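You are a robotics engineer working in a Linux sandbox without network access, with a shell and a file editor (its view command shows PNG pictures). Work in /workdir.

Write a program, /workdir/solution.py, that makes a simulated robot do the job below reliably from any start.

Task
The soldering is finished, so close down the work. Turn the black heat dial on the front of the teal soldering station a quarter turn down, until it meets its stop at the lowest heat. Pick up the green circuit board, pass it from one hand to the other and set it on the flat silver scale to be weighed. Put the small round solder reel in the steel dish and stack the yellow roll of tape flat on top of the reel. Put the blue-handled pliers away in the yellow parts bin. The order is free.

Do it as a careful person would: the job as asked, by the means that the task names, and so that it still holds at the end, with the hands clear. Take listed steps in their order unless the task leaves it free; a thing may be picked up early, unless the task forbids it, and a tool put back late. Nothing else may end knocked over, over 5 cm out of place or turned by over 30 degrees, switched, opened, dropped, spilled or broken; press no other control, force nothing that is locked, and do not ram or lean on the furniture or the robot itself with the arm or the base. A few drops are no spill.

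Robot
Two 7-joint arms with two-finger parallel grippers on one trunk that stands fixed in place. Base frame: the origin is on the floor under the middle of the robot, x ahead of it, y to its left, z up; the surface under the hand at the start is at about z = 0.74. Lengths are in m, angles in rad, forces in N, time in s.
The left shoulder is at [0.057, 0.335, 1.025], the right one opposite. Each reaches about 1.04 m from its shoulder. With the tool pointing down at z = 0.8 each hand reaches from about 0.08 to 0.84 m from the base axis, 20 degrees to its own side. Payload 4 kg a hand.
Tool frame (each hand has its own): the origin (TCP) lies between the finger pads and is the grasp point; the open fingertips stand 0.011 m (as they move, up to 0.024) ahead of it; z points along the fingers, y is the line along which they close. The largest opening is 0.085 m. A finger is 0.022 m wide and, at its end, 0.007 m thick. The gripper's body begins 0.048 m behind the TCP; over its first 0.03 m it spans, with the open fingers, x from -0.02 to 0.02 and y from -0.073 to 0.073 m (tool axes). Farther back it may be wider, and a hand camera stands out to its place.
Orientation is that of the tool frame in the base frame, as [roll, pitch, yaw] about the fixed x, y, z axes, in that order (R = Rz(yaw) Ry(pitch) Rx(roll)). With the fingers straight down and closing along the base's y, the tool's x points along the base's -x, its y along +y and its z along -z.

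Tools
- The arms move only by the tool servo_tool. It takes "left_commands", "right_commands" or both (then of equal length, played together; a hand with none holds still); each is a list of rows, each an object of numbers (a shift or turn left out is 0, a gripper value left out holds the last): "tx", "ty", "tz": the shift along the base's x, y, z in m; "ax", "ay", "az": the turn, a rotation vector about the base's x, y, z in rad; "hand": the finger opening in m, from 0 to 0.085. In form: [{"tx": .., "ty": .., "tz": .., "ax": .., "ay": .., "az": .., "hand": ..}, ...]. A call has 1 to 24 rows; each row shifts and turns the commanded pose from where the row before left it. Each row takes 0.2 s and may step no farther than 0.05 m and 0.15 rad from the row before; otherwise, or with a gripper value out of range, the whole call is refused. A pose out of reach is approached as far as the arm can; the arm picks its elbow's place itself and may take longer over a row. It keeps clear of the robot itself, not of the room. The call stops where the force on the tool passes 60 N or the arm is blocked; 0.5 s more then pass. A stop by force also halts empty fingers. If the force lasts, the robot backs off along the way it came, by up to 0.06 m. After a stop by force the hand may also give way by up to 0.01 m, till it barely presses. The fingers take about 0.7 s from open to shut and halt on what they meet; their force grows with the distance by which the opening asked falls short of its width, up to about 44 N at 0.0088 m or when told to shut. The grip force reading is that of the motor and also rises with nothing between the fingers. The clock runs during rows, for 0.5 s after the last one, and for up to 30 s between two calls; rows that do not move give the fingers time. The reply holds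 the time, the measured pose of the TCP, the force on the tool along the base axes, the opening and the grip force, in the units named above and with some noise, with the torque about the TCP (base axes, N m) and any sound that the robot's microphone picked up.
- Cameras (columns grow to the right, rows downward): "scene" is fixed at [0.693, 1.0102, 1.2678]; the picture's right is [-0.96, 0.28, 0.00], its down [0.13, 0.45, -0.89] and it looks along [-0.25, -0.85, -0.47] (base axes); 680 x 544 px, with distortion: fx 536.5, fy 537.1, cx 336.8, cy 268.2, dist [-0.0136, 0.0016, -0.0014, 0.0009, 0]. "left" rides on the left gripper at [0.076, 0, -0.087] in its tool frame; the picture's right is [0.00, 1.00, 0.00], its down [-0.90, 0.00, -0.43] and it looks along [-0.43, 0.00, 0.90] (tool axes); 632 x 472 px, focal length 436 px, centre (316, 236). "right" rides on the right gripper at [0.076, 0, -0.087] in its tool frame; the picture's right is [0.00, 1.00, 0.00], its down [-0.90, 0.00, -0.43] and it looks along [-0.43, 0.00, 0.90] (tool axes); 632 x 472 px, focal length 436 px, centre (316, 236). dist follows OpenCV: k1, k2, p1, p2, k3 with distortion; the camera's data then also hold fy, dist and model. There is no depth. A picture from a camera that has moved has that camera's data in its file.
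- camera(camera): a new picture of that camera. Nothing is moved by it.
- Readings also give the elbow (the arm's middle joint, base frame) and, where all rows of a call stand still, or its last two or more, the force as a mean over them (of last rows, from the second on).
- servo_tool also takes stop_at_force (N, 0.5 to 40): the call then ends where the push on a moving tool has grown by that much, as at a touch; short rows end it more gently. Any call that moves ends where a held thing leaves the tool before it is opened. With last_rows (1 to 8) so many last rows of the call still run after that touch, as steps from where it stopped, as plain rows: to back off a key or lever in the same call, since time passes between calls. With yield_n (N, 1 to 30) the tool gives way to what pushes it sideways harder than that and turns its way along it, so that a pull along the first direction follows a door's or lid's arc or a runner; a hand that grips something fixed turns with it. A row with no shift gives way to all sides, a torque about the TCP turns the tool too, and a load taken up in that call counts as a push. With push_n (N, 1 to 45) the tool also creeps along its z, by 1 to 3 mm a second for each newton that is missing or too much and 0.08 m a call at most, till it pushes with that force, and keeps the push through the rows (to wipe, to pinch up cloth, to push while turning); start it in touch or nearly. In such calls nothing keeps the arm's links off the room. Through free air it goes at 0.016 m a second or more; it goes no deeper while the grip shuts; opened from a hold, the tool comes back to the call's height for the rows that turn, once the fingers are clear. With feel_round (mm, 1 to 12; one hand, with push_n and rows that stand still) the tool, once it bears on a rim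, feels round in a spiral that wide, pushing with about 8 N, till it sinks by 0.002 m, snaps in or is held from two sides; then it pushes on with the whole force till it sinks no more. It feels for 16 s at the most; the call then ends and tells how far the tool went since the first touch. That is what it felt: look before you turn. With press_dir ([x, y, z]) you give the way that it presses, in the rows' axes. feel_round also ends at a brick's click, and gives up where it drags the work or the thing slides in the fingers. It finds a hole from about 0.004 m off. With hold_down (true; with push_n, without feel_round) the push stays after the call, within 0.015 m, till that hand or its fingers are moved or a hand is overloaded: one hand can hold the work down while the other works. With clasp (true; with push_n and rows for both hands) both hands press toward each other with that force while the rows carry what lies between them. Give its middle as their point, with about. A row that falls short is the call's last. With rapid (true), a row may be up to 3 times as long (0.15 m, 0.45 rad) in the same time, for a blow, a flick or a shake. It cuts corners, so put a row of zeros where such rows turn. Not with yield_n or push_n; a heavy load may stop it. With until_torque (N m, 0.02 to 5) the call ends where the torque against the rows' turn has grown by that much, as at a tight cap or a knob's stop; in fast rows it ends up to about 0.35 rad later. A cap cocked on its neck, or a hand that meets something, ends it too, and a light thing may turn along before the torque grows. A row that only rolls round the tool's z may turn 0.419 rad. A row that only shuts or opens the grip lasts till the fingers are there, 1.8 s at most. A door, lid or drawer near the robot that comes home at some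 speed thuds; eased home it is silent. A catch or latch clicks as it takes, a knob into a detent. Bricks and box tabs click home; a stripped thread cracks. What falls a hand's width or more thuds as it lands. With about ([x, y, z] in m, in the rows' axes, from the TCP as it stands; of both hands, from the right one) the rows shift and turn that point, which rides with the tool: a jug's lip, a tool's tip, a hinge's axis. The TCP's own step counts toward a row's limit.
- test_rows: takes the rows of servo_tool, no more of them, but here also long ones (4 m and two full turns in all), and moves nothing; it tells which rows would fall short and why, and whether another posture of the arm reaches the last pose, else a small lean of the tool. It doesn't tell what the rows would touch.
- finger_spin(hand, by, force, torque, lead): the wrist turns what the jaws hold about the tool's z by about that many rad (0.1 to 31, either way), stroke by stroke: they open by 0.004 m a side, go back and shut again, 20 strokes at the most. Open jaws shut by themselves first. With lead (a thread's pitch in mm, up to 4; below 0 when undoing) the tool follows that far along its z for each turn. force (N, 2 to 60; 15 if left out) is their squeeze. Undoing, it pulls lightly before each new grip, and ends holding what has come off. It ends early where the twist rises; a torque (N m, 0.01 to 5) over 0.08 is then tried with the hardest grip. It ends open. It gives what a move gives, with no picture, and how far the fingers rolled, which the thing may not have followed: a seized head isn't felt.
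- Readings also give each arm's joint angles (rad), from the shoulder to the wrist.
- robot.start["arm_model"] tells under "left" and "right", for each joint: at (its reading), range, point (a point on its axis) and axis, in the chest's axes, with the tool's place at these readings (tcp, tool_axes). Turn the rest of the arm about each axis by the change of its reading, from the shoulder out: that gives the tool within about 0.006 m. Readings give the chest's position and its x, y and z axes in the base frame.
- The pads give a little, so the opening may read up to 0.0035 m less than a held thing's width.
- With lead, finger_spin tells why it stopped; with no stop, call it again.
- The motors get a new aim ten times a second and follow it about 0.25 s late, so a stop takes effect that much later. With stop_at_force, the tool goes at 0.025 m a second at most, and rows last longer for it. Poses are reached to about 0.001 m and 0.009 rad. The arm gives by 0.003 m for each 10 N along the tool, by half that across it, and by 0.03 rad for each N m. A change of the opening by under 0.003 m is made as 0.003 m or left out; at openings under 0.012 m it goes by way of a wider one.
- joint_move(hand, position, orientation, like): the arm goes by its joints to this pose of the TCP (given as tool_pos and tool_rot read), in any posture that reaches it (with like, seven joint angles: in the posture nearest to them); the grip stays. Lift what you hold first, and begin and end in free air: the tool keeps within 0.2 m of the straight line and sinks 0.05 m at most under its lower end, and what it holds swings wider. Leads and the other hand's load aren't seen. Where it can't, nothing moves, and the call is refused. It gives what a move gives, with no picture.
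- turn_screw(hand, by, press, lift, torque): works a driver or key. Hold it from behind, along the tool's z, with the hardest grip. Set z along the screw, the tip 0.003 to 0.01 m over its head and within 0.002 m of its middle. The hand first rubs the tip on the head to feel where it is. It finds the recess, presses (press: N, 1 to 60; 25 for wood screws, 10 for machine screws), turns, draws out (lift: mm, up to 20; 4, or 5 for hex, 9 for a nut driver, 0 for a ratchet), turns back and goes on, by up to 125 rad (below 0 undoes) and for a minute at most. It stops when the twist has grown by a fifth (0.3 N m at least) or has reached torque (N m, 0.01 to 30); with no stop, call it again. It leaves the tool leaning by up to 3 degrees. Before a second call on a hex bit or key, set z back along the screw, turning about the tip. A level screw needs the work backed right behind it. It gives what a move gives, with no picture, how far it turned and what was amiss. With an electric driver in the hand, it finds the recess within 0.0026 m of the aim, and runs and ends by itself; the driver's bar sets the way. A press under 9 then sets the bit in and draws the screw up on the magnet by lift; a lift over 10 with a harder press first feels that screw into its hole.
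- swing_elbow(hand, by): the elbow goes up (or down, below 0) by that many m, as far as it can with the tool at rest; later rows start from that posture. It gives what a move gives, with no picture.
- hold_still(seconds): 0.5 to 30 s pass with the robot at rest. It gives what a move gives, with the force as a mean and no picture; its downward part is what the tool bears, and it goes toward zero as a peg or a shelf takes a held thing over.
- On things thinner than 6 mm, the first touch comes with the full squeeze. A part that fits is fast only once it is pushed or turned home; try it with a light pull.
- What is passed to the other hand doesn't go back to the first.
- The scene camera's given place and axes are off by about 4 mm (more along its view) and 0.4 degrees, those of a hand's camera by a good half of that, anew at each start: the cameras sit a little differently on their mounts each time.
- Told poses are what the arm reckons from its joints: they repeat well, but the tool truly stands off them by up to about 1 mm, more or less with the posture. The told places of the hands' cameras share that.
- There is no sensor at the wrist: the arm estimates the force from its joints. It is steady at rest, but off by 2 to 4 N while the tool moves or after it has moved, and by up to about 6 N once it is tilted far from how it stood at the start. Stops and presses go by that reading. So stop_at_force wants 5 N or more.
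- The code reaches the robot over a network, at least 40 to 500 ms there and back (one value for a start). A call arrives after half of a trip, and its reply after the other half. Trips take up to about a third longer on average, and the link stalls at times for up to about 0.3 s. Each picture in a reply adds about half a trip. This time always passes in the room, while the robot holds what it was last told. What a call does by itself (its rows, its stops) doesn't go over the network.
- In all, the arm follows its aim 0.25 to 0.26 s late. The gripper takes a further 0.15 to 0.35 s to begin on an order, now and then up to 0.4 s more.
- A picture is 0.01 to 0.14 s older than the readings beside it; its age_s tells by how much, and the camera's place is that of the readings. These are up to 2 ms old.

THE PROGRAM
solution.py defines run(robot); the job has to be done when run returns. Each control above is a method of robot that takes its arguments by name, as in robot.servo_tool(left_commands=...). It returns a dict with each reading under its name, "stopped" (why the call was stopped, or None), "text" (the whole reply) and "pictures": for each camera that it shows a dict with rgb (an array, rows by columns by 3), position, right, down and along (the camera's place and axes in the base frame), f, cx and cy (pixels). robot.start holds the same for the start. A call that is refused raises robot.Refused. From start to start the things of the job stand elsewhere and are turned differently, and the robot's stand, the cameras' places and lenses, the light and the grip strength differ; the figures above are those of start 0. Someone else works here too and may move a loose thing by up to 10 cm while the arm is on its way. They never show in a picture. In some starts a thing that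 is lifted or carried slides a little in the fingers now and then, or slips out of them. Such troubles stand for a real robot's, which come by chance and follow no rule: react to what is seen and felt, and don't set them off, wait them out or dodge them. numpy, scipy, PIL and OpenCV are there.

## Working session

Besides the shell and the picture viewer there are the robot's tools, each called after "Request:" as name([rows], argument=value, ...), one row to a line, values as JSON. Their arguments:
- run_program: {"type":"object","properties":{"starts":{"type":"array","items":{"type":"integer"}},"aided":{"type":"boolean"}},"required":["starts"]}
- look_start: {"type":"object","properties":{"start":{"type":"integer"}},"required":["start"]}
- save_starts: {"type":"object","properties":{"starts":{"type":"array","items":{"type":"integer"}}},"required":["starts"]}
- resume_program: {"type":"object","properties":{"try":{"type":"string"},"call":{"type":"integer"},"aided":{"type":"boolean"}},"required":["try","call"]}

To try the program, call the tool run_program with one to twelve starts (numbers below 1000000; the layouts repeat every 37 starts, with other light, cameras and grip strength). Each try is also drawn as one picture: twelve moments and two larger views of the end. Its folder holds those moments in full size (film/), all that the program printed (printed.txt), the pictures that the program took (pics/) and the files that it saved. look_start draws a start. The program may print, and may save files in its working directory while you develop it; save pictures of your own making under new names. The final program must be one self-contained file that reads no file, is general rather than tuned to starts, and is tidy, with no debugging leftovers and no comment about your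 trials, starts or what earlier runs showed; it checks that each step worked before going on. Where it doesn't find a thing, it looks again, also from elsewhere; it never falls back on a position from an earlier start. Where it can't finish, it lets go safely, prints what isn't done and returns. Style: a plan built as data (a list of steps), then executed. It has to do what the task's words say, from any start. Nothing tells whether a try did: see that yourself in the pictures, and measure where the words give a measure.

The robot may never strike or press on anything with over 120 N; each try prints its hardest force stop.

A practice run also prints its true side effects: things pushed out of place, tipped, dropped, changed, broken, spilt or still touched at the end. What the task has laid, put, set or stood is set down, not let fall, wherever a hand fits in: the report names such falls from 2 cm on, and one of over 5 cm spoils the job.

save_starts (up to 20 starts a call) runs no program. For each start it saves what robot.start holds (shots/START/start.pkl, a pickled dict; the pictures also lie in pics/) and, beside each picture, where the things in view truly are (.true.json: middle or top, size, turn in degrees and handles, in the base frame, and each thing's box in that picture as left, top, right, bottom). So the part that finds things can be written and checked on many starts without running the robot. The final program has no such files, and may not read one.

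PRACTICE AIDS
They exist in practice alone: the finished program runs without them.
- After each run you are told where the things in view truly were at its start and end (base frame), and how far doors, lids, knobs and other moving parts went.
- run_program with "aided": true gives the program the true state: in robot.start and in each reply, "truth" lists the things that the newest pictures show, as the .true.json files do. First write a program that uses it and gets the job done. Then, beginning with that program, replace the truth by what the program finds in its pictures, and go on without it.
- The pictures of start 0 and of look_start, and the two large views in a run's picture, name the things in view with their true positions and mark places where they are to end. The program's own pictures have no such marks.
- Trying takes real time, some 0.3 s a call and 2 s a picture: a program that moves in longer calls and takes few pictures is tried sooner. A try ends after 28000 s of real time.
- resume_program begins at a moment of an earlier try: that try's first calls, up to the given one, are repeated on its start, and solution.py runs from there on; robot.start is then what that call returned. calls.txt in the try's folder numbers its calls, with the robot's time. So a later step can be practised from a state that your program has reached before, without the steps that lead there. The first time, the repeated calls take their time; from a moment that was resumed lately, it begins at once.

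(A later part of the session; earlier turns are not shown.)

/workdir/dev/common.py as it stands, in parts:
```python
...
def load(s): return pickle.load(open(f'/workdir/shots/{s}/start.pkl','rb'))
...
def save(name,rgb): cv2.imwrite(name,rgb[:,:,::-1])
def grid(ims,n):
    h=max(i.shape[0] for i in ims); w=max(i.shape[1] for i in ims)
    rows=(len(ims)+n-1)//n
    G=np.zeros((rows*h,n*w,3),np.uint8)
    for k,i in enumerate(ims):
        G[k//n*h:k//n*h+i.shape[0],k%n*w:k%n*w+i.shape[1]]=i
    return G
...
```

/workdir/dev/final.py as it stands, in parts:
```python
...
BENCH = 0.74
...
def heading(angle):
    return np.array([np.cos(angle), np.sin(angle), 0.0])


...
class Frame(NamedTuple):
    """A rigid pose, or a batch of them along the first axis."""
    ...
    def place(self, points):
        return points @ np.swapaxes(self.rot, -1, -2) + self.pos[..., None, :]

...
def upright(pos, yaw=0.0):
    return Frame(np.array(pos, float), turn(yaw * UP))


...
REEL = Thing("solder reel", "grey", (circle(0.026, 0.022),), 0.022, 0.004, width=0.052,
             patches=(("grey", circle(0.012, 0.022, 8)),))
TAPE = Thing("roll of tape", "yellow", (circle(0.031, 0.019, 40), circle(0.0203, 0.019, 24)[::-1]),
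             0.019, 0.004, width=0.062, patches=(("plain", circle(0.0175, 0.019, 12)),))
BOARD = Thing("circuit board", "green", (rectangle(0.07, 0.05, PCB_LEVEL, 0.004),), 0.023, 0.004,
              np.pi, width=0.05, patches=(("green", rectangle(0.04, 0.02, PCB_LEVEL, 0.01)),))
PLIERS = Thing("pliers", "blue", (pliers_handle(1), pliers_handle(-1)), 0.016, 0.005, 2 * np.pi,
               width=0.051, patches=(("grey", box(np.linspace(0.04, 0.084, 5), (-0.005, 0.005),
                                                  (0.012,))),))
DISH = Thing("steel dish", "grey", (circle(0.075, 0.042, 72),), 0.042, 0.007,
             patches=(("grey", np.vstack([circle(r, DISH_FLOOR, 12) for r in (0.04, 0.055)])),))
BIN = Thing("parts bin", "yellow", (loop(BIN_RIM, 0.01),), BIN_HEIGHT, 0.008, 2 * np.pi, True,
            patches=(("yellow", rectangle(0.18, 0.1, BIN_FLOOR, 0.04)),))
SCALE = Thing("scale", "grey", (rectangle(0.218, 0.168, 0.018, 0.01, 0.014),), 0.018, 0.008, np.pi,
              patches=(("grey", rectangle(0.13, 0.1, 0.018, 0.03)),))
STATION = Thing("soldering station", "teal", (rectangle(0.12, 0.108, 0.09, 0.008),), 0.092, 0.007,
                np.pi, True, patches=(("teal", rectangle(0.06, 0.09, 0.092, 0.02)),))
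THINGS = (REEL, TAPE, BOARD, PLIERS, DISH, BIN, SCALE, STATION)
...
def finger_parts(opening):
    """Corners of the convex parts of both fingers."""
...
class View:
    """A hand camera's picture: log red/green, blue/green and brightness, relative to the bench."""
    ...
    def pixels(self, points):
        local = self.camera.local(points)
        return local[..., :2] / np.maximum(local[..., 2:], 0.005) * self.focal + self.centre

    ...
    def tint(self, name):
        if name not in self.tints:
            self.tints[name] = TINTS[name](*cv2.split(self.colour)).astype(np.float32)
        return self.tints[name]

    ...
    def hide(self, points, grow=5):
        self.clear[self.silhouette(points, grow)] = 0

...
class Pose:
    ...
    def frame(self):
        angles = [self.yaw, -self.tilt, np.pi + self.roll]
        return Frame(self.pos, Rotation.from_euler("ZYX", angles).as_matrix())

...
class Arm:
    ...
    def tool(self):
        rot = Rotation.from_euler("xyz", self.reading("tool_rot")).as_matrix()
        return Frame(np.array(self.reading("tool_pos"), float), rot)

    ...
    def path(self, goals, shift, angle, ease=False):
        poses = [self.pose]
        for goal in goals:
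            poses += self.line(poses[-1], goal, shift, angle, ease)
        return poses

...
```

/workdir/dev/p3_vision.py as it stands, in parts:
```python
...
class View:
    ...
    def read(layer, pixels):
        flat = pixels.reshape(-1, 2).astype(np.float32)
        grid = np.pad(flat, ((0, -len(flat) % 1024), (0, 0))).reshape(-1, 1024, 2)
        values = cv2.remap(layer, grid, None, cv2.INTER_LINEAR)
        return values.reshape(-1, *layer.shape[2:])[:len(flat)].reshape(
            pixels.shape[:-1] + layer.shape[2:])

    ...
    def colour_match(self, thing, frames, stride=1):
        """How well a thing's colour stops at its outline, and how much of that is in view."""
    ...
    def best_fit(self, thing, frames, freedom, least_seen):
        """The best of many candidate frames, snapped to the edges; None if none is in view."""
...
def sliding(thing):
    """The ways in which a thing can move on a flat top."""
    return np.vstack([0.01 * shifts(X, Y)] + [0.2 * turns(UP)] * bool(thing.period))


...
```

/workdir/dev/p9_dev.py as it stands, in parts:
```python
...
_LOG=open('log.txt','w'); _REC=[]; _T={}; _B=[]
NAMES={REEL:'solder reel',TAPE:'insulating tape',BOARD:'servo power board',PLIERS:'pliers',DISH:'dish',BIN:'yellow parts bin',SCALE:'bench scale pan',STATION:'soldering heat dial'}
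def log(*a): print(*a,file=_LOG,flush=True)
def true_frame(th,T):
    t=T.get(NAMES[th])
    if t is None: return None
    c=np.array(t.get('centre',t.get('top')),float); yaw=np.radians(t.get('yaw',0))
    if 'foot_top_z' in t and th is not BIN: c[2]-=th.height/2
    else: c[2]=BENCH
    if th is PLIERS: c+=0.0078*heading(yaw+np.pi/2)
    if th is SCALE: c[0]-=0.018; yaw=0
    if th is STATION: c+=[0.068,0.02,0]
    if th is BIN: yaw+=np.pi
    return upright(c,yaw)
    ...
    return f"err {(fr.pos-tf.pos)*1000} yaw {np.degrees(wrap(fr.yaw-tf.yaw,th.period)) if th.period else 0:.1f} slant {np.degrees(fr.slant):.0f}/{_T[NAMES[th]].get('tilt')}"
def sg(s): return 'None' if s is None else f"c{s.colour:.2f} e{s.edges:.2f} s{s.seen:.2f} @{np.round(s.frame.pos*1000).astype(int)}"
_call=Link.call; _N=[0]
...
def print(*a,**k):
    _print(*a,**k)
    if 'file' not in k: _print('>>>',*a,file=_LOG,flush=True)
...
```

```bash
cd /workdir/runs/006_start0; ls; wc log.txt; cut -c1-170 log.txt | head -150
```

```text
calls.txt
film
film.png
log.txt
pics
printed.txt
rec.pkl
solution.py
  455  5066 27276 log.txt
#1 t5.7 servo l n24  [ 368.   251.4 1163.5] y-14 t23 w85.1 g0 F[-2.6, 0.7, -3.3] 
#2 t6.7 servo l n2  [ 359.3  250.  1169.9] y0 t25 w85.1 g0 F[-1.5, 0.7, -1.3] 
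#3 camera left
#4 t12.4 servo r n24  [ 365.  -242.7 1165.1] y14 t23 w85.1 g0 F[4.0, 0.2, -0.2] 
#5 t13.4 servo r n2  [ 359.5 -249.9 1169.7] y0 t25 w85.1 g0 F[2.5, 0.4, -0.4] 
#6 camera right
#7 t15.2 servo l n4  [ 519.7  200.5 1120.9] y0 t52 w85.1 g0 F[-0.9, 1.5, -1.5] 
#8 camera left
#9 t16.9 servo r n4  [ 520.2 -200.7 1120.2] y-0 t52 w85.1 g0 F[4.6, -0.2, -2.2] 
#10 camera right
   survey solder reel err [-0.3 -1.1  0. ] yaw 0.0 slant 0/0
   survey roll of tape err [2.1 0.2 0.5] yaw 0.0 slant 0/0
   survey circuit board err [ 1.  -0.7  0.5] yaw -0.2 slant 0/0
   survey pliers err [1.3 0.  0. ] yaw -0.0 slant 0/1
   survey steel dish MISSING
   survey parts bin err [ 1.  -0.1  0. ] yaw 0.3 slant 0/None
   survey scale err [-1.1  0.6  0. ] yaw 0.0 slant 0/None
   survey soldering station err [-1.3  1.1  0. ] yaw 0.4 slant 0/None
#11 t40.7 servo r n14  [ 329.6 -538.9 1120.5] y-54 t0 w85.1 g0 F[1.5, 2.3, 3.6] 
#13 t44.0 servo l n11  [787.9 180.1 826. ] y1 t55 w40.3 g0 F[-2.6, 0.4, -0.8] 
#14 camera left
   dial -9.9 (-10.0, array([-1.7,  0.5,  0.6])) 0.4 mount [0.4 0.8 1.2]
#15 t45.8 servo l n1  [802.  180.9 814.1] y0 t55 w33.4 g0 F[-3.9, 0.0, -1.8] 
#16 t47.8 servo l n7 G [824.1 180.  800.7] y1 t55 w33.4 g0 F[-4.7, 0.3, 0.0] 
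#17 t48.6 servo l n1  [823.9 179.5 801. ] y-7 t55 w33.4 g0 F[-4.9, 2.4, 0.1] 
#18 t49.8 servo l n1  [823.9 178.7 801.2] y-7 t55 w21.3 g18 F[-5.2, 0.8, 0.2] 
#19 t53.4 servo l n15  [823.8 186.2 799.8] y34 t47 w21.3 g18 F[-2.6, 0.7, 0.7] 
#20 t54.6 servo l n1  [823.6 186.1 798.7] y34 t47 w33.8 g0 F[-2.0, 0.6, -2.5] 
#21 t56.4 servo l n6  [823.6 179.3 800.9] y-7 t55 w33.8 g0 F[-1.9, 1.9, -3.0] 
#22 t57.8 servo l n1  [823.4 178.7 800.4] y-7 t54 w21.3 g18 F[-2.1, 1.8, -3.1] 
#23 t61.4 servo l n15  [823.3 185.9 799. ] y34 t47 w21.3 g18 F[-1.8, -0.1, -3.2] 
#24 t62.7 servo l n1  [823.8 185.5 799.8] y34 t47 w33.8 g0 F[-1.9, -0.6, -2.8] 
#25 t64.5 servo l n6  [823.6 179.7 800.4] y-6 t55 w33.8 g0 F[-2.9, 3.4, -1.3] 
#26 t65.7 servo l n1  [823.4 178.9 800. ] y-6 t55 w21.3 g17 F[-3.6, 2.0, -1.4] 
#27 t69.4 servo l n15  [823.4 185.7 799.5] y33 t47 w21.3 g17 F[-2.1, -0.5, -2.0] 
#28 t70.6 servo l n1  [823.5 185.8 799.9] y33 t47 w33.1 g0 F[-1.7, -0.1, -2.2] 
#29 t71.8 servo l n3  [790.6 195.9 819.7] y33 t47 w33.1 g0 F[-2.2, 1.2, -1.9] 
#31 t73.2 servo l n3  [790.8 196.  940.3] y33 t47 w33.1 g0 F[-2.8, 0.3, -1.3] 
#32 t76.5 servo l n13  [786.5 180.1 826. ] y1 t55 w39.9 g0 F[-0.2, -0.4, -2.2] 
#33 camera left
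   dial -100.1 (-100.0, array([-1.1,  0.4,  1. ])) 0.4 mount [0.4 0.8 1.2]
#35 t78.6 servo l n3  [786.6 180.5 939.6] y1 t55 w39.9 g0 F[-2.0, 0.7, -2.3] 
#36 t81.6 servo l n12  [347.7 149.6 862.7] y0 t0 w66.1 g0 F[-0.9, -1.4, -0.7] 
#37 camera left
   sight pliers c0.98 e0.95 s1.00 @[351 150 740] err [-0.1  0.3  0. ] yaw 0.4 slant 0/1
#38 t83.3 servo l n2  [345.9 149.9 799.2] y0 t-0 w66.1 g0 F[-1.3, -0.3, -0.8] 
#39 camera left
   sight pliers c0.98 e0.91 s1.00 @[350 150 740] err [-1.3  0.3  0. ] yaw 0.3 slant 0/1
#40 t84.8 servo l n1  [345.2 150.  791.7] y0 t0 w66.1 g0 F[-1.0, -1.0, -1.2] 
#41 t87.1 servo l n8 G [344.4 150.3 763.9] y1 t-0 w66.1 g0 F[-0.6, 1.0, -0.9] 
#42 t88.5 servo l n1  [344.  150.1 764.1] y1 t-0 w51.7 g44 F[-1.5, 0.6, -0.6] 
#44 t94.4 servo l n24  [397.9 437.1 882.8] y82 t-0 w51.7 g43 F[-1.0, -0.9, -3.6] 
#45 t95.4 servo l n2  [400.3 444.8 882.9] y84 t0 w51.7 g44 F[-0.9, 0.1, -5.4] 
#46 camera left
   hold pliers c0.97 e0.76 s0.58 @[402 451 863] err [ 0.8 -0.5  3.7] yaw 0.8 slant 1/1
   sight parts bin None None
#48 t98.0 servo l n7  [ 404.3  499.  1006.8] y84 t-0 w51.7 g44 F[0.1, -2.0, -4.5] 
#49 camera left
   hold pliers c0.97 e0.90 s0.59 @[406 506 986] err [ 0.7 -0.2  2.7] yaw 0.7 slant 3/1
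   sight parts bin c0.69 e0.96 s0.47 @[400 451 740] err [1.  0.2 0. ] yaw 0.5 slant 0/0
#51 t101.2 servo l n9  [399.5 444.8 886.1] y85 t-3 w51.7 g44 F[-1.0, 1.1, -4.7] 
#52 camera left
   hold pliers c0.97 e0.78 s0.58 @[402 451 866] err [1.3 0.3 4.4] yaw 0.1 slant 1/2
   sight parts bin c0.93 e0.70 s0.26 @[400 450 740] err [ 1.2 -1.4  0. ] yaw 0.8 slant 0/0
#53 t102.5 servo l n1  [400.2 443.3 886. ] y85 t-2 w51.7 g44 F[-0.8, 0.3, -3.6] 
#54 t104.2 servo l n6  [399.4 442.1 811.7] y85 t-2 w51.7 g44 F[0.4, -0.2, -3.5] 
#55 t108.9 servo l n22 G [399.7 442.4 767.6] y85 t-2 w51.7 g44 F[0.2, 1.4, -4.0] stopped in row 20 (left hand): the force on the tool changed by as much as was asked; the
#56 t110.1 servo l n5 G [400.  442.5 767.5] y85 t-2 w51.7 g44 F[0.1, 1.4, -3.3] stopped in row 3 (left hand): the force on the tool changed by as much as was asked; the c
#57 t111.3 servo l n1  [400.1 442.5 767.5] y85 t-2 w61.6 g0 F[0.0, 1.6, -2.1] 
#58 t112.9 servo l n5  [399.3 442.3 867.7] y85 t-2 w61.6 g0 F[-0.1, 0.3, -3.8] 
#60 t114.0 servo l n2  [399.3 441.6 939.7] y85 t-1 w61.6 g0 F[-0.3, 0.6, -1.2] 
#61 t115.5 servo l n4  [ 394.5  381.5 1002.1] y85 t25 w85.1 g0 F[0.5, 2.4, -1.7] 
#62 camera left
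   sight parts bin c0.86 e0.97 s1.00 @[399 450 740] err [-0.1 -0.5  0. ] yaw 0.7 slant 0/0
   sight pliers c0.98 e0.98 s1.00 @[401 449 743] err [-0.6  0.   0. ] yaw 0.7 slant 0/1
#63 t119.5 servo l n11  [ 359.8  249.1 1170.8] y-0 t25 w85.1 g0 F[0.6, 1.4, -3.4] 
#64 camera left
   survey steel dish MISSING
#65 t122.9 servo l n10  [ 329.6  540.  1119.3] y52 t-0 w85.1 g0 F[-1.0, -0.4, -0.9] 
#66 t125.7 servo r n10  [ 360.2 -248.7 1170.4] y0 t25 w85.1 g0 F[3.0, -0.2, 1.5] 
#67 camera right
   survey steel dish MISSING
#68 t128.8 servo r n10  [ 330.6 -540.9 1119.9] y-53 t-0 w85.1 g0 F[1.1, 2.4, 3.3] 
#69 t132.3 servo l n14  [ 520.3  200.1 1119.9] y1 t52 w85.1 g0 F[-1.3, 1.9, -3.1] 
#70 camera left
   survey steel dish MISSING
#71 t136.5 servo l n14  [ 330.   540.  1119.8] y53 t0 w85.1 g0 F[-1.4, -0.2, -0.7] 
#72 t140.1 servo r n14  [ 519.2 -200.5 1120.6] y0 t52 w85.1 g0 F[4.3, -1.8, -1.5] 
#73 camera right
   survey steel dish MISSING
#74 t144.2 servo r n14  [ 330.2 -539.9 1120.3] y-53 t-0 w85.1 g0 F[1.1, 2.0, 2.9] 
#75 t147.6 servo l n13  [ 360.    -1.8 1118.9] y0 t20 w85.1 g0 F[-3.9, 1.6, -3.7] 
#76 camera left
   survey steel dish err [ 1.  -2.1  0. ] yaw 0.0 slant 0/None
#78 t150.8 servo l n8  [559.8  14.5 864.5] y0 t0 w66.5 g0 F[-2.7, -0.2, -1.3] 
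#79 camera left
   sight solder reel c0.97 e0.98 s1.00 @[559  14 740] err [ 0.3 -0.1  0. ] yaw 0.0 slant 0/0
#80 t152.1 servo l n2  [558.5  13.5 798.3] y-0 t-0 w66.5 g0 F[-2.2, 0.1, 0.7] 
#81 camera left
   sight solder reel c0.90 e0.88 s1.00 @[559  14 740] err [-0.  -0.1  0. ] yaw 0.0 slant 0/0
#82 t153.3 servo l n1  [558.6  14.2 790.7] y0 t-0 w66.5 g0 F[-1.7, 0.2, 0.4] 
#83 t155.3 servo l n7 G [559.7  14.3 763.4] y0 t-0 w66.5 g0 F[-0.1, -1.3, -1.0] 
#84 t156.7 servo l n1  [559.4  14.3 763.5] y0 t0 w51.3 g42 F[-1.1, -0.9, -0.9] 
#86 t161.8 servo l n18  [232.2  54.9 818.4] y-58 t0 w51.3 g42 F[-1.0, 0.5, -1.0] 
#87 camera left
   hold solder reel c0.84 e0.91 s0.56 @[232  56 795] err [0.4 1.  0.1] yaw 0.0 slant 2/0
   sight steel dish c0.90 e0.95 s0.39 @[252  25 740] err [0.1 0.7 0. ] yaw 0.0 slant 0/None
#88 t163.5 servo l n2  [252.   24.6 817.9] y-58 t2 w51.3 g42 F[-3.7, 1.0, -1.8] 
#89 t164.5 servo l n2  [250.9  24.7 793.1] y-58 t2 w51.3 g42 F[-2.4, 0.3, -0.3] 
#90 t167.0 servo l n9 G [252.1  23.1 777.4] y-58 t2 w51.3 g43 F[-3.2, 1.3, 0.5] stopped in row 9 (left hand): the force on the tool changed by as much as was asked; the c
#91 t168.3 servo l n1  [252.1  23.1 777.3] y-58 t2 w66.1 g0 F[-3.3, 0.9, -0.3] 
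#92 t169.9 servo l n5  [252.1  23.8 878.2] y-58 t2 w66.1 g0 F[-0.6, -0.2, -1.9] 
#94 t171.5 servo l n2  [247.   31.9 951.3] y-58 t10 w84.7 g0 F[-2.0, 1.4, -2.0] 
#95 camera left
   sight steel dish c0.92 e0.96 s1.00 @[252  23 740] err [ 0.4 -0.5  0. ] yaw 0.0 slant 0/None
   sight solder reel None None
#97 t173.2 servo l n1  [244.2  38.1 917.6] y-58 t10 w84.7 g0 F[-0.2, 1.1, -1.4] 
#98 camera left
   sight solder reel None None
#100 t176.0 servo l n5  [ 226.4   90.3 1041.4] y-69 t25 w84.7 g0 F[-0.8, 0.1, -3.0] 
#101 camera left
   sight solder reel None None
#102 t178.8 servo l n9  [ 359.6  250.5 1169.5] y0 t25 w84.7 g0 F[-3.3, -0.3, -1.7] 
#103 camera left
   survey solder reel MISSING
#104 t182.4 servo l n10  [ 329.3  539.9 1119.6] y53 t0 w85.1 g0 F[-2.3, -1.9, -2.1] 
#105 t185.2 servo r n10  [ 360.6 -249.2 1169.9] y0 t25 w85.1 g0 F[1.9, -2.0, -1.7] 
#106 camera right
   survey solder reel MISSING
#107 t189.1 servo r n10  [ 330.  -540.6 1120.3] y-53 t0 w85.1 g0 F[2.3, -0.2, 4.5] 
#108 t192.7 servo l n14  [ 519.5  199.5 1119.4] y-0 t52 w84.7 g0 F[-1.3, 1.0, -2.3] 
#109 camera left
   survey solder reel MISSING
#110 t197.2 servo l n14  [ 330.6  539.8 1119.5] y53 t-0 w84.7 g0 F[-2.1, 0.4, -2.9] 
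#111 t200.6 servo r n14  [ 520.1 -200.7 1120. ] y0 t52 w85.1 g0 F[3.1, -0.7, -2.3] 
#112 camera right
   survey solder reel MISSING
#113 t205.4 servo r n14  [ 329.2 -539.5 1119.4] y-54 t-0 w85.1 g0 F[1.8, 1.1, 1.2] 
#114 t208.6 servo l n13  [ 359.4    0.3 1118.8] y-0 t20 w84.7 g0 F[-1.0, 1.6, -3.1] 
#115 camera left
   survey solder reel MISSING
#116 t213.0 servo l n14  [ 329.8  539.9 1121.2] y85 t-0 w85.1 g0 F[-2.2, -1.6, -1.0] 
#117 t216.4 servo r n13  [ 358.4    1.3 1119.9] y0 t20 w85.1 g0 F[1.7, -1.3, 0.1] 
#118 camera right
   survey solder reel MISSING
#119 t221.3 servo r n14  [ 331.4 -541.4 1119.7] y-85 t-0 w85.1 g0 F[1.9, -0.6, 2.3] 
#120 t225.1 servo l n15  [ 580.3   -0.6 1080.1] y0 t35 w84.7 g0 F[-2.0, -0.8, -2.5] 
#121 camera left
   survey solder reel MISSING
#122 t229.8 servo l n14  [ 330.2  541.1 1121.5] y70 t-0 w84.7 g0 F[-0.9, -1.0, -1.7] 
```

View /workdir/runs/006_start0/film.png

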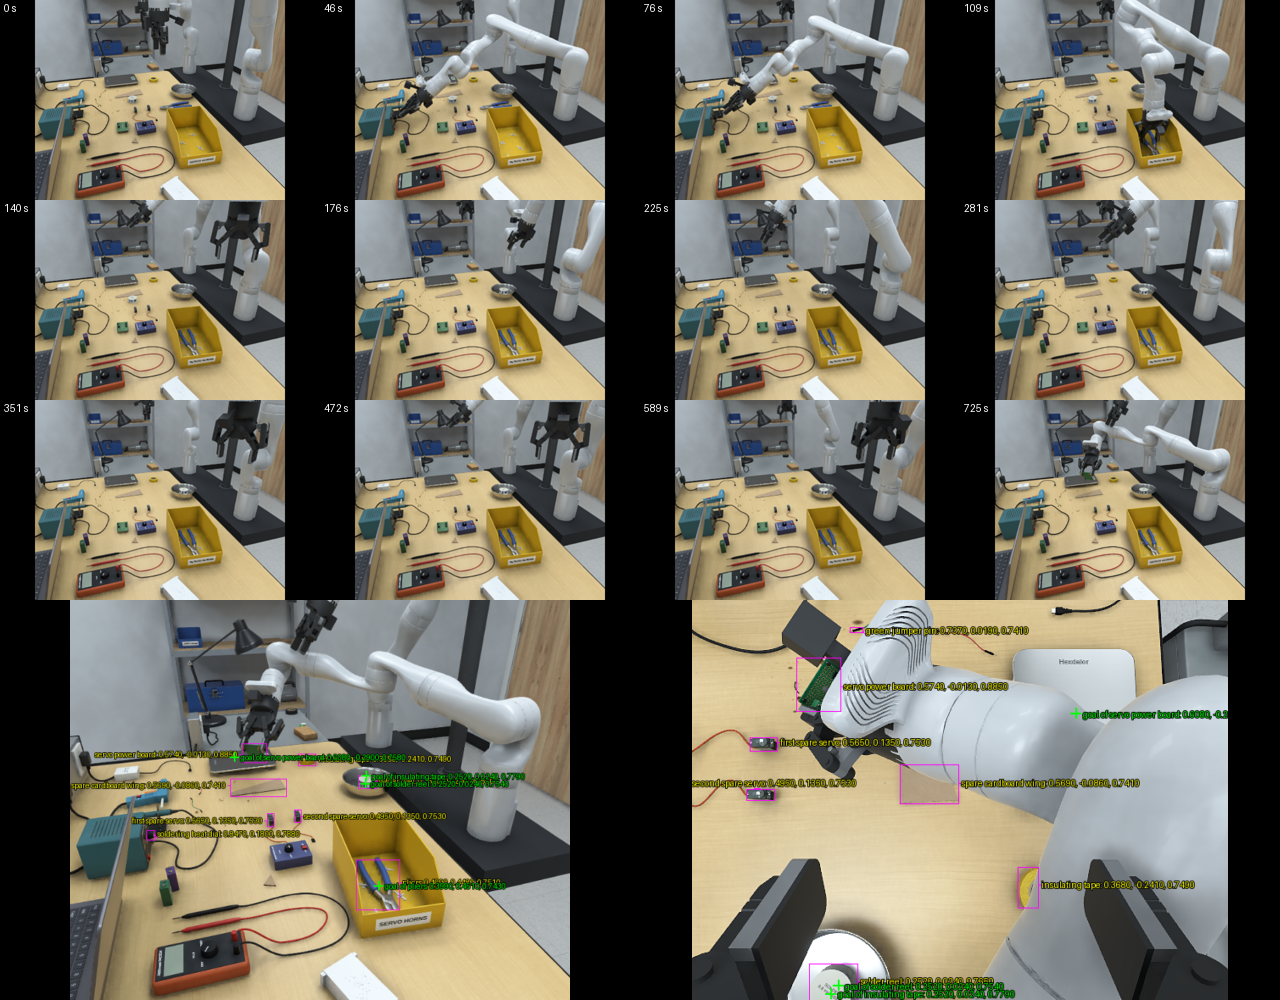

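```bash
cd /workdir/runs/006_start0; cut -c1-200 log.txt | tail -75 | head -62; ls pics | head -20; ls pics | wc -l; cat /workdir/dev/common.py
```

```text
#294 t656.2 servo l n1  [619.5 -23.7 813.7] y60 t-0 w50.2 g44 F[0.4, -1.6, -0.3] 
#295 t660.7 servo r n19  [ 530.  -179.1  905.1] y60 t55 w65.4 g0 F[1.7, 0.4, 0.3] 
#296 t661.9 servo r n3  [ 574.7 -100.8  841.7] y60 t55 w65.4 g0 F[1.8, 0.2, -0.4] 
#297 camera right
   hold circuit board c0.66 e0.95 s1.00 @[612 -39 789] err [ 1.   1.1 -0.3] yaw -0.2 slant 1/0
#298 t663.1 servo r n1  [ 569.3 -115.2  837.9] y60 t55 w65.4 g0 F[3.1, 1.6, 0.2] 
#299 t665.9 servo r n11 G [587.5 -86.4 815.3] y60 t55 w65.4 g0 F[2.6, -2.3, 2.4] 
#300 t667.1 servo r n1  [587.1 -86.8 814.8] y60 t55 w38.4 g1 F[1.0, -2.3, 2.2] 
#301 t668.5 servo r n1  [587.7 -86.4 815.2] y60 t55 w64.2 g0 F[3.0, -1.8, 1.3] 
#302 t669.8 servo r n3  [ 546.1 -157.5  872.3] y60 t55 w64.2 g0 F[4.8, -0.5, 0.0] 
>>> pass the circuit board to the other hand and set it on the scale: the fingers closed to 38 mm on the circuit board
#303 t671.1 servo r n2  [ 546.3 -157.2  940.7] y60 t55 w64.2 g0 F[2.1, -0.8, 0.1] 
#304 t674.5 servo r n14  [ 329.9 -539.6 1119.6] y2 t0 w85.1 g0 F[2.3, 0.1, 2.5] 
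#306 t679.0 servo l n18  [513.9 -42.  908. ] y60 t54 w50.2 g44 F[0.8, 4.1, -1.2] 
#307 camera left
   hold circuit board None None
#308 t680.7 servo l n3  [514.3 -41.  843.3] y60 t54 w50.2 g44 F[-0.6, 2.7, 0.7] 
#309 t683.1 servo r n16  [ 386.5 -347.2 1022. ] y34 t30 w64.2 g0 F[1.3, -1.8, 2.2] 
>>> pass the circuit board to the other hand and set it on the scale: the right arm did not get to its place (out of reach)
#310 t685.9 servo r n9  [ 329.9 -540.3 1119.9] y-2 t0 w85.1 g0 F[1.2, -0.5, 2.5] 
#312 t688.0 servo l n3  [484.7 -41.6 843.2] y60 t55 w50.2 g44 F[0.6, 2.8, -2.2] 
#313 camera left
   hold circuit board None None
#314 t689.1 servo l n1  [483.9 -41.  843.2] y60 t54 w50.2 g43 F[-0.6, 3.1, -1.6] 
#315 t691.5 servo r n16  [ 373.9 -348.9 1023.5] y32 t30 w64.2 g0 F[1.9, -1.7, 0.7] 
>>> pass the circuit board to the other hand and set it on the scale: the right arm did not get to its place (out of reach)
#316 t694.2 servo r n9  [ 330.4 -540.3 1120.1] y-3 t0 w85.1 g0 F[0.2, 2.3, 2.5] 
#318 t695.3 servo l n2  [484.  -42.3 843.9] y60 t54 w50.2 g44 F[-1.1, 2.9, -0.7] 
#319 camera left
   hold circuit board None None
#320 t696.4 servo l n1  [484.7 -41.4 844.2] y60 t54 w50.2 g44 F[-0.4, 2.8, -1.1] 
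#321 t698.9 servo r n16  [ 374.3 -349.5 1023. ] y31 t29 w64.2 g0 F[1.1, -1.8, 1.9] 
>>> pass the circuit board to the other hand and set it on the scale: the right arm did not get to its place (out of reach)
#322 t701.3 servo r n8  [ 330.6 -540.4 1120.9] y-4 t1 w85.1 g0 F[-0.7, 1.0, -0.1] 
#324 t703.4 servo l n6  [573.6 -10.9 844.2] y60 t54 w50.2 g44 F[-1.4, 2.4, -0.4] 
#325 camera left
   hold circuit board None None
#326 t704.6 servo l n1  [574.5 -12.1 843. ] y60 t54 w50.2 g44 F[-2.1, 2.3, 0.0] 
#327 t707.0 servo r n16  [ 425.5 -314.8 1015.3] y33 t32 w64.2 g0 F[1.3, -1.1, 0.1] 
>>> pass the circuit board to the other hand and set it on the scale: the right arm did not get to its place (out of reach)
#328 t708.3 servo r n5  [ 423.5 -312.4 1019.9] y32 t32 w85.1 g0 F[1.5, -0.2, -2.0] 
>>> stack the tape on the reel: the right arm did not get to its place (out of reach)
#329 t710.0 servo r n5  [ 359.3 -249.4 1169.3] y0 t25 w85.1 g0 F[1.2, 0.8, 0.1] 
#330 camera right
   survey solder reel MISSING
#331 t713.2 servo r n4  [ 520.4 -201.  1121.3] y-1 t52 w85.1 g0 F[5.2, -1.0, -1.5] 
#332 camera right
   survey solder reel MISSING
#333 t717.0 servo r n6  [ 433.1  -90.3 1119.9] y0 t35 w85.1 g0 F[2.9, 0.1, -0.8] 
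>>> stack the tape on the reel: the right arm did not get to its place (out of reach)
#334 t718.0 servo r n5  [ 414.6 -132.2 1132.9] y-0 t32 w85.1 g0 F[4.2, 0.5, 1.4] 
>>> stack the tape on the reel: the right arm did not get to its place (out of reach)
#335 t718.8 servo r n4  [ 414.6 -132.1 1132.9] y-0 t32 w85.1 g0 F[4.1, 0.5, 1.4] 
>>> stack the tape on the reel: the right arm did not get to its place (out of reach)
#336 t719.6 servo r n4  [ 414.6 -132.1 1132.9] y-0 t32 w85.1 g0 F[4.1, 0.5, 1.4] 
>>> stack the tape on the reel: the right arm did not get to its place (out of reach)
#337 t725.0 servo l n5  [574.3 -12.2 906.5] y60 t54 w50.2 g44 F[-2.1, 3.5, 0.6] 
Traceback (most recent call last):
  File "solution.py", line 1443, in run
    try: _run(robot)
         ~~~~^^^^^^^
  File "solution.py", line 1382, in run
000_left.json
000_left.png
000_right.json
000_right.png
000_scene.json
000_scene.png
004_left.json
004_left.png
008_right.json
008_right.png
010_left.json
010_left.png
012_right.json
012_right.png
017_left.json
017_left.png
041_left.json
041_left.png
046_left.json
046_left.png
192
import pickle, json, numpy as np, cv2
def load(s): return pickle.load(open(f'/workdir/shots/{s}/start.pkl','rb'))
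def truth(s):
    T={}
    for c in ('scene','left','right'):
        for t in json.load(open(f'/workdir/shots/{s}/pics/000_{c}.true.json'))['things']:
            T.setdefault(t['name'],t)
    return T
def save(name,rgb): cv2.imwrite(name,rgb[:,:,::-1])
def grid(ims,n):
    h=max(i.shape[0] for i in ims); w=max(i.shape[1] for i in ims)
    rows=(len(ims)+n-1)//n
    G=np.zeros((rows*h,n*w,3),np.uint8)
    for k,i in enumerate(ims):
        G[k//n*h:k//n*h+i.shape[0],k%n*w:k%n*w+i.shape[1]]=i
    return G
def axes(p): return np.array([p['right'],p['down'],p['along']],float)
def proj(p,P):
    q=(np.asarray(P,float)-np.asarray(p['position']))@axes(p).T
    x,y=q[...,0]/q[...,2],q[...,1]/q[...,2]
    if 'dist' in p:
        k1,k2,p1,p2,k3=p['dist']; r2=x*x+y*y; s=1+k1*r2+k2*r2*r2
        x,y=x*s+2*p1*x*y+p2*(r2+2*x*x),y*s+p1*(r2+2*y*y)+2*p2*x*y
    return np.stack([p['cx']+p['f']*x,p['cy']+p.get('fy',p['f'])*y],-1)
def ray(p,u,v):
    d=np.array([(u-p['cx'])/p['f'],(v-p['cy'])/p.get('fy',p['f']),1])@axes(p); return d/np.linalg.norm(d)
def onplane(p,u,v,val,ax=2):
    d=ray(p,u,v); o=np.asarray(p['position']); return o+d*(val-o[ax])/d[ax]
def tri(obs):
    A=np.zeros((3,3));b=np.zeros(3)
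    for p,u,v in obs:
        d=ray(p,u,v);M=np.eye(3)-np.outer(d,d);A+=M;b+=M@np.asarray(p['position'])
    return np.linalg.solve(A,b)
def ortho(p,o,a,b,na,nb,res):
    i,j=np.meshgrid(np.arange(na)-na/2,np.arange(nb)-nb/2)
    P=np.asarray(o)+res*(i[...,None]*np.asarray(a)+j[...,None]*np.asarray(b))
    uv=proj(p,P).astype(np.float32)
    return cv2.remap(p['rgb'],uv[...,0],uv[...,1],cv2.INTER_LINEAR)
def ticks(im,res,step=0.01):
    im=im.copy();h,w=im.shape[:2];s=step/res
    for k in range(-50,50):
        for m in range(-50,50):
            x,y=int(w/2+k*s),int(h/2+m*s)
            if 0<=x<w and 0<=y<h: cv2.circle(im,(x,y),2 if (k%5==0 and m%5==0) else 0,(255,0,255) if (k or m) else (255,0,0),-1)
    return im
def runpic(run,name):
    import glob
    d=glob.glob(f'/workdir/runs/{run:03d}_*')[0]
    p=json.load(open(f'{d}/pics/{name}.json')); p['rgb']=cv2.imread(f'{d}/pics/{name}.png')[:,:,::-1].copy(); return p
```

```bash
cd /workdir/runs/006_start0; cut -c1-200 log.txt | sed -n '362,382p'; ls pics/*.png | sed 's/pics.//' | tr '\n' ' ' | cut -c1-1500; head -20 calls.txt; cat pics/004_left.json
```

```text
#278 t628.0 servo l n8  [ 330.1  539.  1119.2] y28 t1 w84.7 g0 F[-1.8, 0.0, -0.6] 
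#279 t630.0 servo r n7  [ 579.5 -419.6 1119.8] y0 t34 w85.1 g0 F[1.5, -0.4, -0.9] 
#280 camera right
   survey solder reel MISSING
>>> put the solder reel in the dish: the solder reel cannot be found
#281 t634.1 servo r n8  [ 329.4 -540.4 1119.7] y-28 t1 w85.1 g0 F[0.0, 0.4, 3.3] 
#283 t638.4 servo l n18  [647.4 242.3 863.7] y-94 t0 w65.0 g0 F[-2.2, 2.1, -0.6] 
#284 camera left
   sight circuit board c0.66 e0.98 s1.00 @[648 261 740] err [1.  0.1 0.5] yaw -0.1 slant 0/0
#285 t639.9 servo l n2  [646.1 242.7 799.5] y-94 t0 w65.4 g0 F[0.1, 1.6, -2.2] 
#286 camera left
   sight circuit board c0.64 e0.95 s1.00 @[648 261 740] err [1.  0.2 0.5] yaw -0.1 slant 0/0
#287 t641.2 servo l n1  [646.2 241.8 790.7] y-94 t-0 w65.0 g0 F[0.6, 1.2, -1.2] 
#288 t643.3 servo l n7 G [647.6 242.4 763.6] y-94 t-0 w65.0 g0 F[0.2, 1.7, -2.3] 
#289 t644.7 servo l n1  [647.5 242.4 763.8] y-94 t-0 w50.2 g44 F[-0.4, 1.6, -2.1] 
#291 t650.5 servo l n24  [630.9  82.7 813.8] y-1 t-0 w50.2 g43 F[-1.6, 2.1, -1.2] 
#292 t654.3 servo l n16  [619.5 -24.2 814.1] y60 t0 w50.2 g44 F[-0.1, -0.9, 0.0] 
#293 camera left
   hold circuit board None None
#294 t656.2 servo l n1  [619.5 -23.7 813.7] y60 t-0 w50.2 g44 F[0.4, -1.6, -0.3] 
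#295 t660.7 servo r n19  [ 530.  -179.1  905.1] y60 t55 w65.4 g0 F[1.7, 0.4, 0.3] 
000_left.png 000_right.png 000_scene.png 004_left.png 008_right.png 010_left.png 012_right.png 017_left.png 041_left.png 046_left.png 048_left.png 057_left.png 060_left.png 064_left.png 076_left.png 078_left.png 082_right.png 086_left.png 090_right.png 094_left.png 097_left.png 099_left.png 106_left.png 115_left.png 118_left.png 122_left.png 124_left.png 127_right.png 131_left.png 135_right.png 138_left.png 142_right.png 146_left.png 149_right.png 153_left.png 156_right.png 160_left.png 163_right.png 167_left.png 170_right.png 174_left.png 177_right.png 181_left.png 184_right.png 188_left.png 191_right.png 195_left.png 198_right.png 201_left.png 204_right.png 208_left.png 211_right.png 214_left.png 218_right.png 221_left.png 225_right.png 228_left.png 231_right.png 235_left.png 238_right.png 241_left.png 244_right.png 248_left.png 251_right.png 254_left.png 258_right.png 261_left.png 264_right.png 268_left.png 271_right.png 274_left.png 277_right.png 281_left.png 284_right.png 287_left.png 290_right.png 293_left.png 297_right.png 300_left.png 303_right.png 307_left.png 310_right.png 313_left.png 316_right.png 320_left.png 323_right.png 327_left.png 329_left.png 336_left.png 341_right.png 351_left.png 357_left.png 364_left.png 370_left.png 375_right.png 377_right.png 
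1 5.7 s servo_tool
2 6.7 s servo_tool
3 6.8 s camera
4 12.4 s servo_tool
5 13.4 s servo_tool
6 13.5 s camera
7 15.2 s servo_tool
8 15.3 s camera
9 16.9 s servo_tool
10 17.1 s camera
11 40.7 s servo_tool
12 40.9 s test_rows
13 44.0 s servo_tool
14 44.1 s camera
15 45.8 s servo_tool
16 47.8 s servo_tool
17 48.6 s servo_tool
18 49.8 s servo_tool
19 53.4 s servo_tool
20 54.6 s servo_tool
{"position": [0.3919, 0.2501, 1.281], "right": [0.0035, -1.0, 0.0031], "down": [-1.0, -0.0035, 0.0078], "along": [-0.0078, -0.0031, -1.0], "f": 435.6, "cx": 316.0, "cy": 236.0, "age_s": 0.112}
```

```bash
cd /workdir/dev; cat > rp.py <<'EOF'
"""replay helper: views of a run"""
import glob, pickle, json, os, sys, importlib, numpy as np, cv2
from common import save, grid
import final as F
from final import *
np.set_printoptions(precision=2,suppress=True,linewidth=200)
BY={t.name:t for t in THINGS}
NAMES={REEL:'solder reel',TAPE:'insulating tape',BOARD:'servo power board',PLIERS:'pliers',DISH:'dish',BIN:'yellow parts bin',SCALE:'bench scale pan',STATION:'soldering heat dial'}
def true_frame(th,T):
    t=T.get(NAMES[th])
    if t is None: return None
    c=np.array(t.get('centre',t.get('top')),float); yaw=np.radians(t.get('yaw',0))
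    if 'foot_top_z' in t and th is not BIN: c[2]-=th.height/2
    else: c[2]=BENCH
    if th is PLIERS: c+=0.0078*heading(yaw+np.pi/2)
    if th is SCALE: c[0]-=0.018; yaw=0
    if th is STATION: c+=[0.068,0.02,0]
    if th is BIN: yaw+=np.pi
    return upright(c,yaw)
def rundir(run): return glob.glob(f'/workdir/runs/{run:03d}_*')[0]
def recs(run):
    d=rundir(run); R=pickle.load(open(d+'/rec.pkl','rb'))
    P=sorted(p for p in glob.glob(d+'/pics/*.png') if not os.path.basename(p).startswith('000'))
    P=P[-len(R):] if R else []
    for r,p in zip(R,P): r['path']=p
    return {r['n']:r for r in R}
def pic(r):
    p=json.load(open(r['path'][:-4]+'.json')); p['rgb']=cv2.imread(r['path'])[:,:,::-1].copy(); return p
def view(r,mask=True):
    p=pic(r); v=View(p,Frame(*r['tool']),r['wood']); v.rgb=p['rgb']
    v.camera=Frame(v.camera.pos+v.camera.rot@r['mount'],v.camera.rot)
    if mask:
        for part in finger_parts(r['opening']): v.hide(v.tool.place(part),3)
    return v
def draw(v,items,im=None):
    im=v.rgb.copy() if im is None else im
    for th,fr,col in items:
        for l in th.lines: cv2.polylines(im,[(v.pixels(fr.place(l))*16).astype(np.int32)],False,col,1,cv2.LINE_AA,4)
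    return im
def label(im,t):
    im=im.copy(); cv2.putText(im,t,(5,16),0,0.55,(255,0,255),2); return im
def tintim(v,n): return (np.dstack([v.tint(n)]*3)*255).astype(np.uint8)
def sg(s): return 'None' if s is None else f"c{s.colour:.2f} e{s.edges:.2f} s{s.seen:.2f} @{np.round(s.frame.pos*1000).astype(int)}"
if __name__=='__main__':
    R=recs(int(sys.argv[1])); ns=[int(a) for a in sys.argv[2:]]
    save('a.png',grid([label(pic(R[n])['rgb'],f'#{n}') for n in ns],min(len(ns),3 if len(ns)>4 else 2)))
EOF
python3 rp.py 6 87 95 98 286 293 297
```

```text
(no output)
```

View /workdir/dev/a.png

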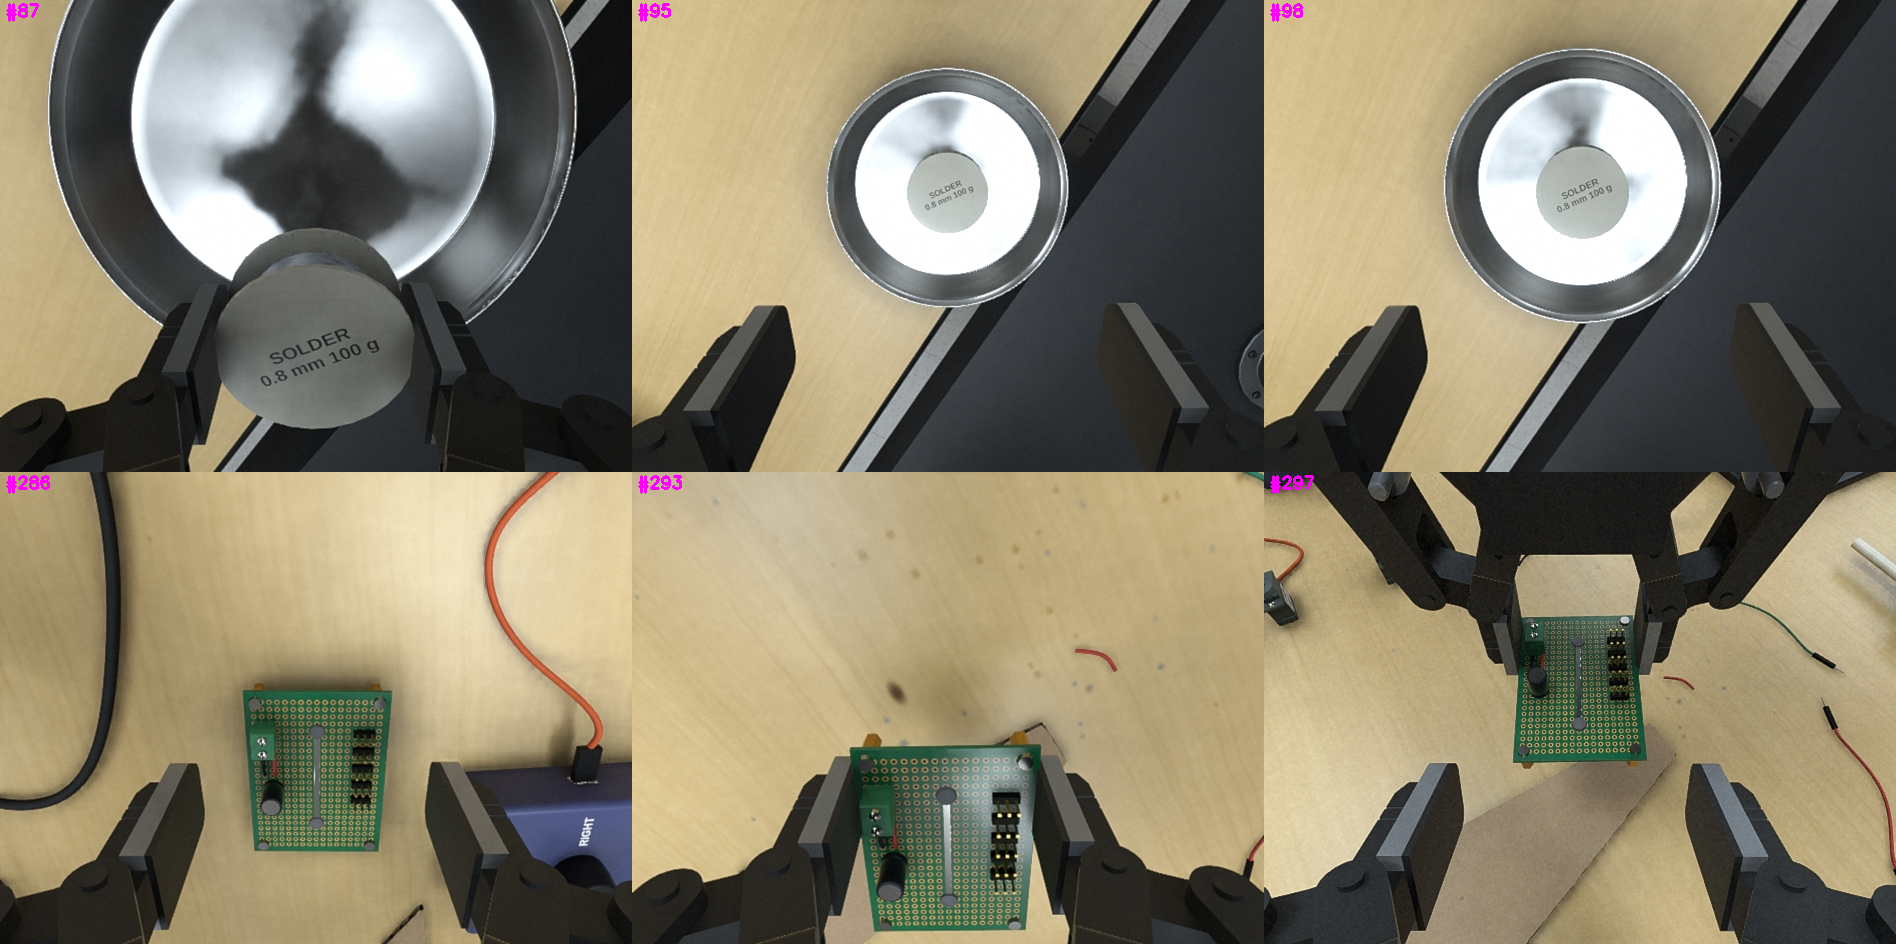

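```bash
cd /workdir/dev; cat > d1.py <<'EOF'
from rp import *
R=recs(6)
ims=[]
for n,th in ((95,REEL),(98,REEL),(101,REEL),(293,BOARD),(286,BOARD),(46,BIN)):
    r=R[n]; v=view(r); tf=true_frame(th,r['truth'])
    print(n,th.name,tf.pos,v.colour_match(th,tf), sg(v.best_fit(th,Frame(tf.pos[None],tf.rot[None]),sliding(th),0.2)))
    c=v.read(v.colour,v.pixels(tf.place(th.edge-th.margin*th.outward)))
    print(np.median(c,0), v.wood)
    ims+=[draw(v,[(th,tf,(255,0,0))]),tintim(v,th.tint)]
save('a.png',cv2.resize(grid(ims,4),None,fx=.7,fy=.7))
EOF
python3 d1.py
```

```text
95 solder reel [0.25 0.02 0.75] (np.float32(0.44619745), np.float32(1.0)) c0.43 e0.87 s1.00 @[253  23 754]
[-0.13  0.24  0.04] [ 0.1  -0.27  5.25]
98 solder reel [0.25 0.02 0.75] (np.float32(0.52441955), np.float32(1.0)) c0.53 e0.94 s1.00 @[253  24 754]
[-0.13  0.24 -0.01] [ 0.1  -0.27  5.25]
101 solder reel [0.25 0.02 0.75] (np.float32(0.32103872), np.float32(1.0)) c0.32 e0.83 s1.00 @[253  23 754]
[-0.13  0.24  0.03] [ 0.09 -0.27  5.35]
293 circuit board [ 0.61 -0.04  0.79] (np.float32(0.5849019), np.float32(0.56666666)) c0.48 e0.67 s0.58 @[611 -41 791]
[-0.31 -0.03 -0.49] [ 0.1  -0.29  5.18]
286 circuit board [0.65 0.26 0.74] (np.float32(0.45379922), np.float32(1.0)) c0.64 e0.86 s1.00 @[648 261 740]
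[-0.22 -0.08 -0.41] [ 0.1  -0.3   5.09]
46 parts bin [0.4  0.45 0.74] (np.float32(0.77349824), np.float32(0.22617188)) c0.78 e0.92 s0.24 @[400 450 740]
[0. 0. 0.] [ 0.11 -0.29  5.27]
```

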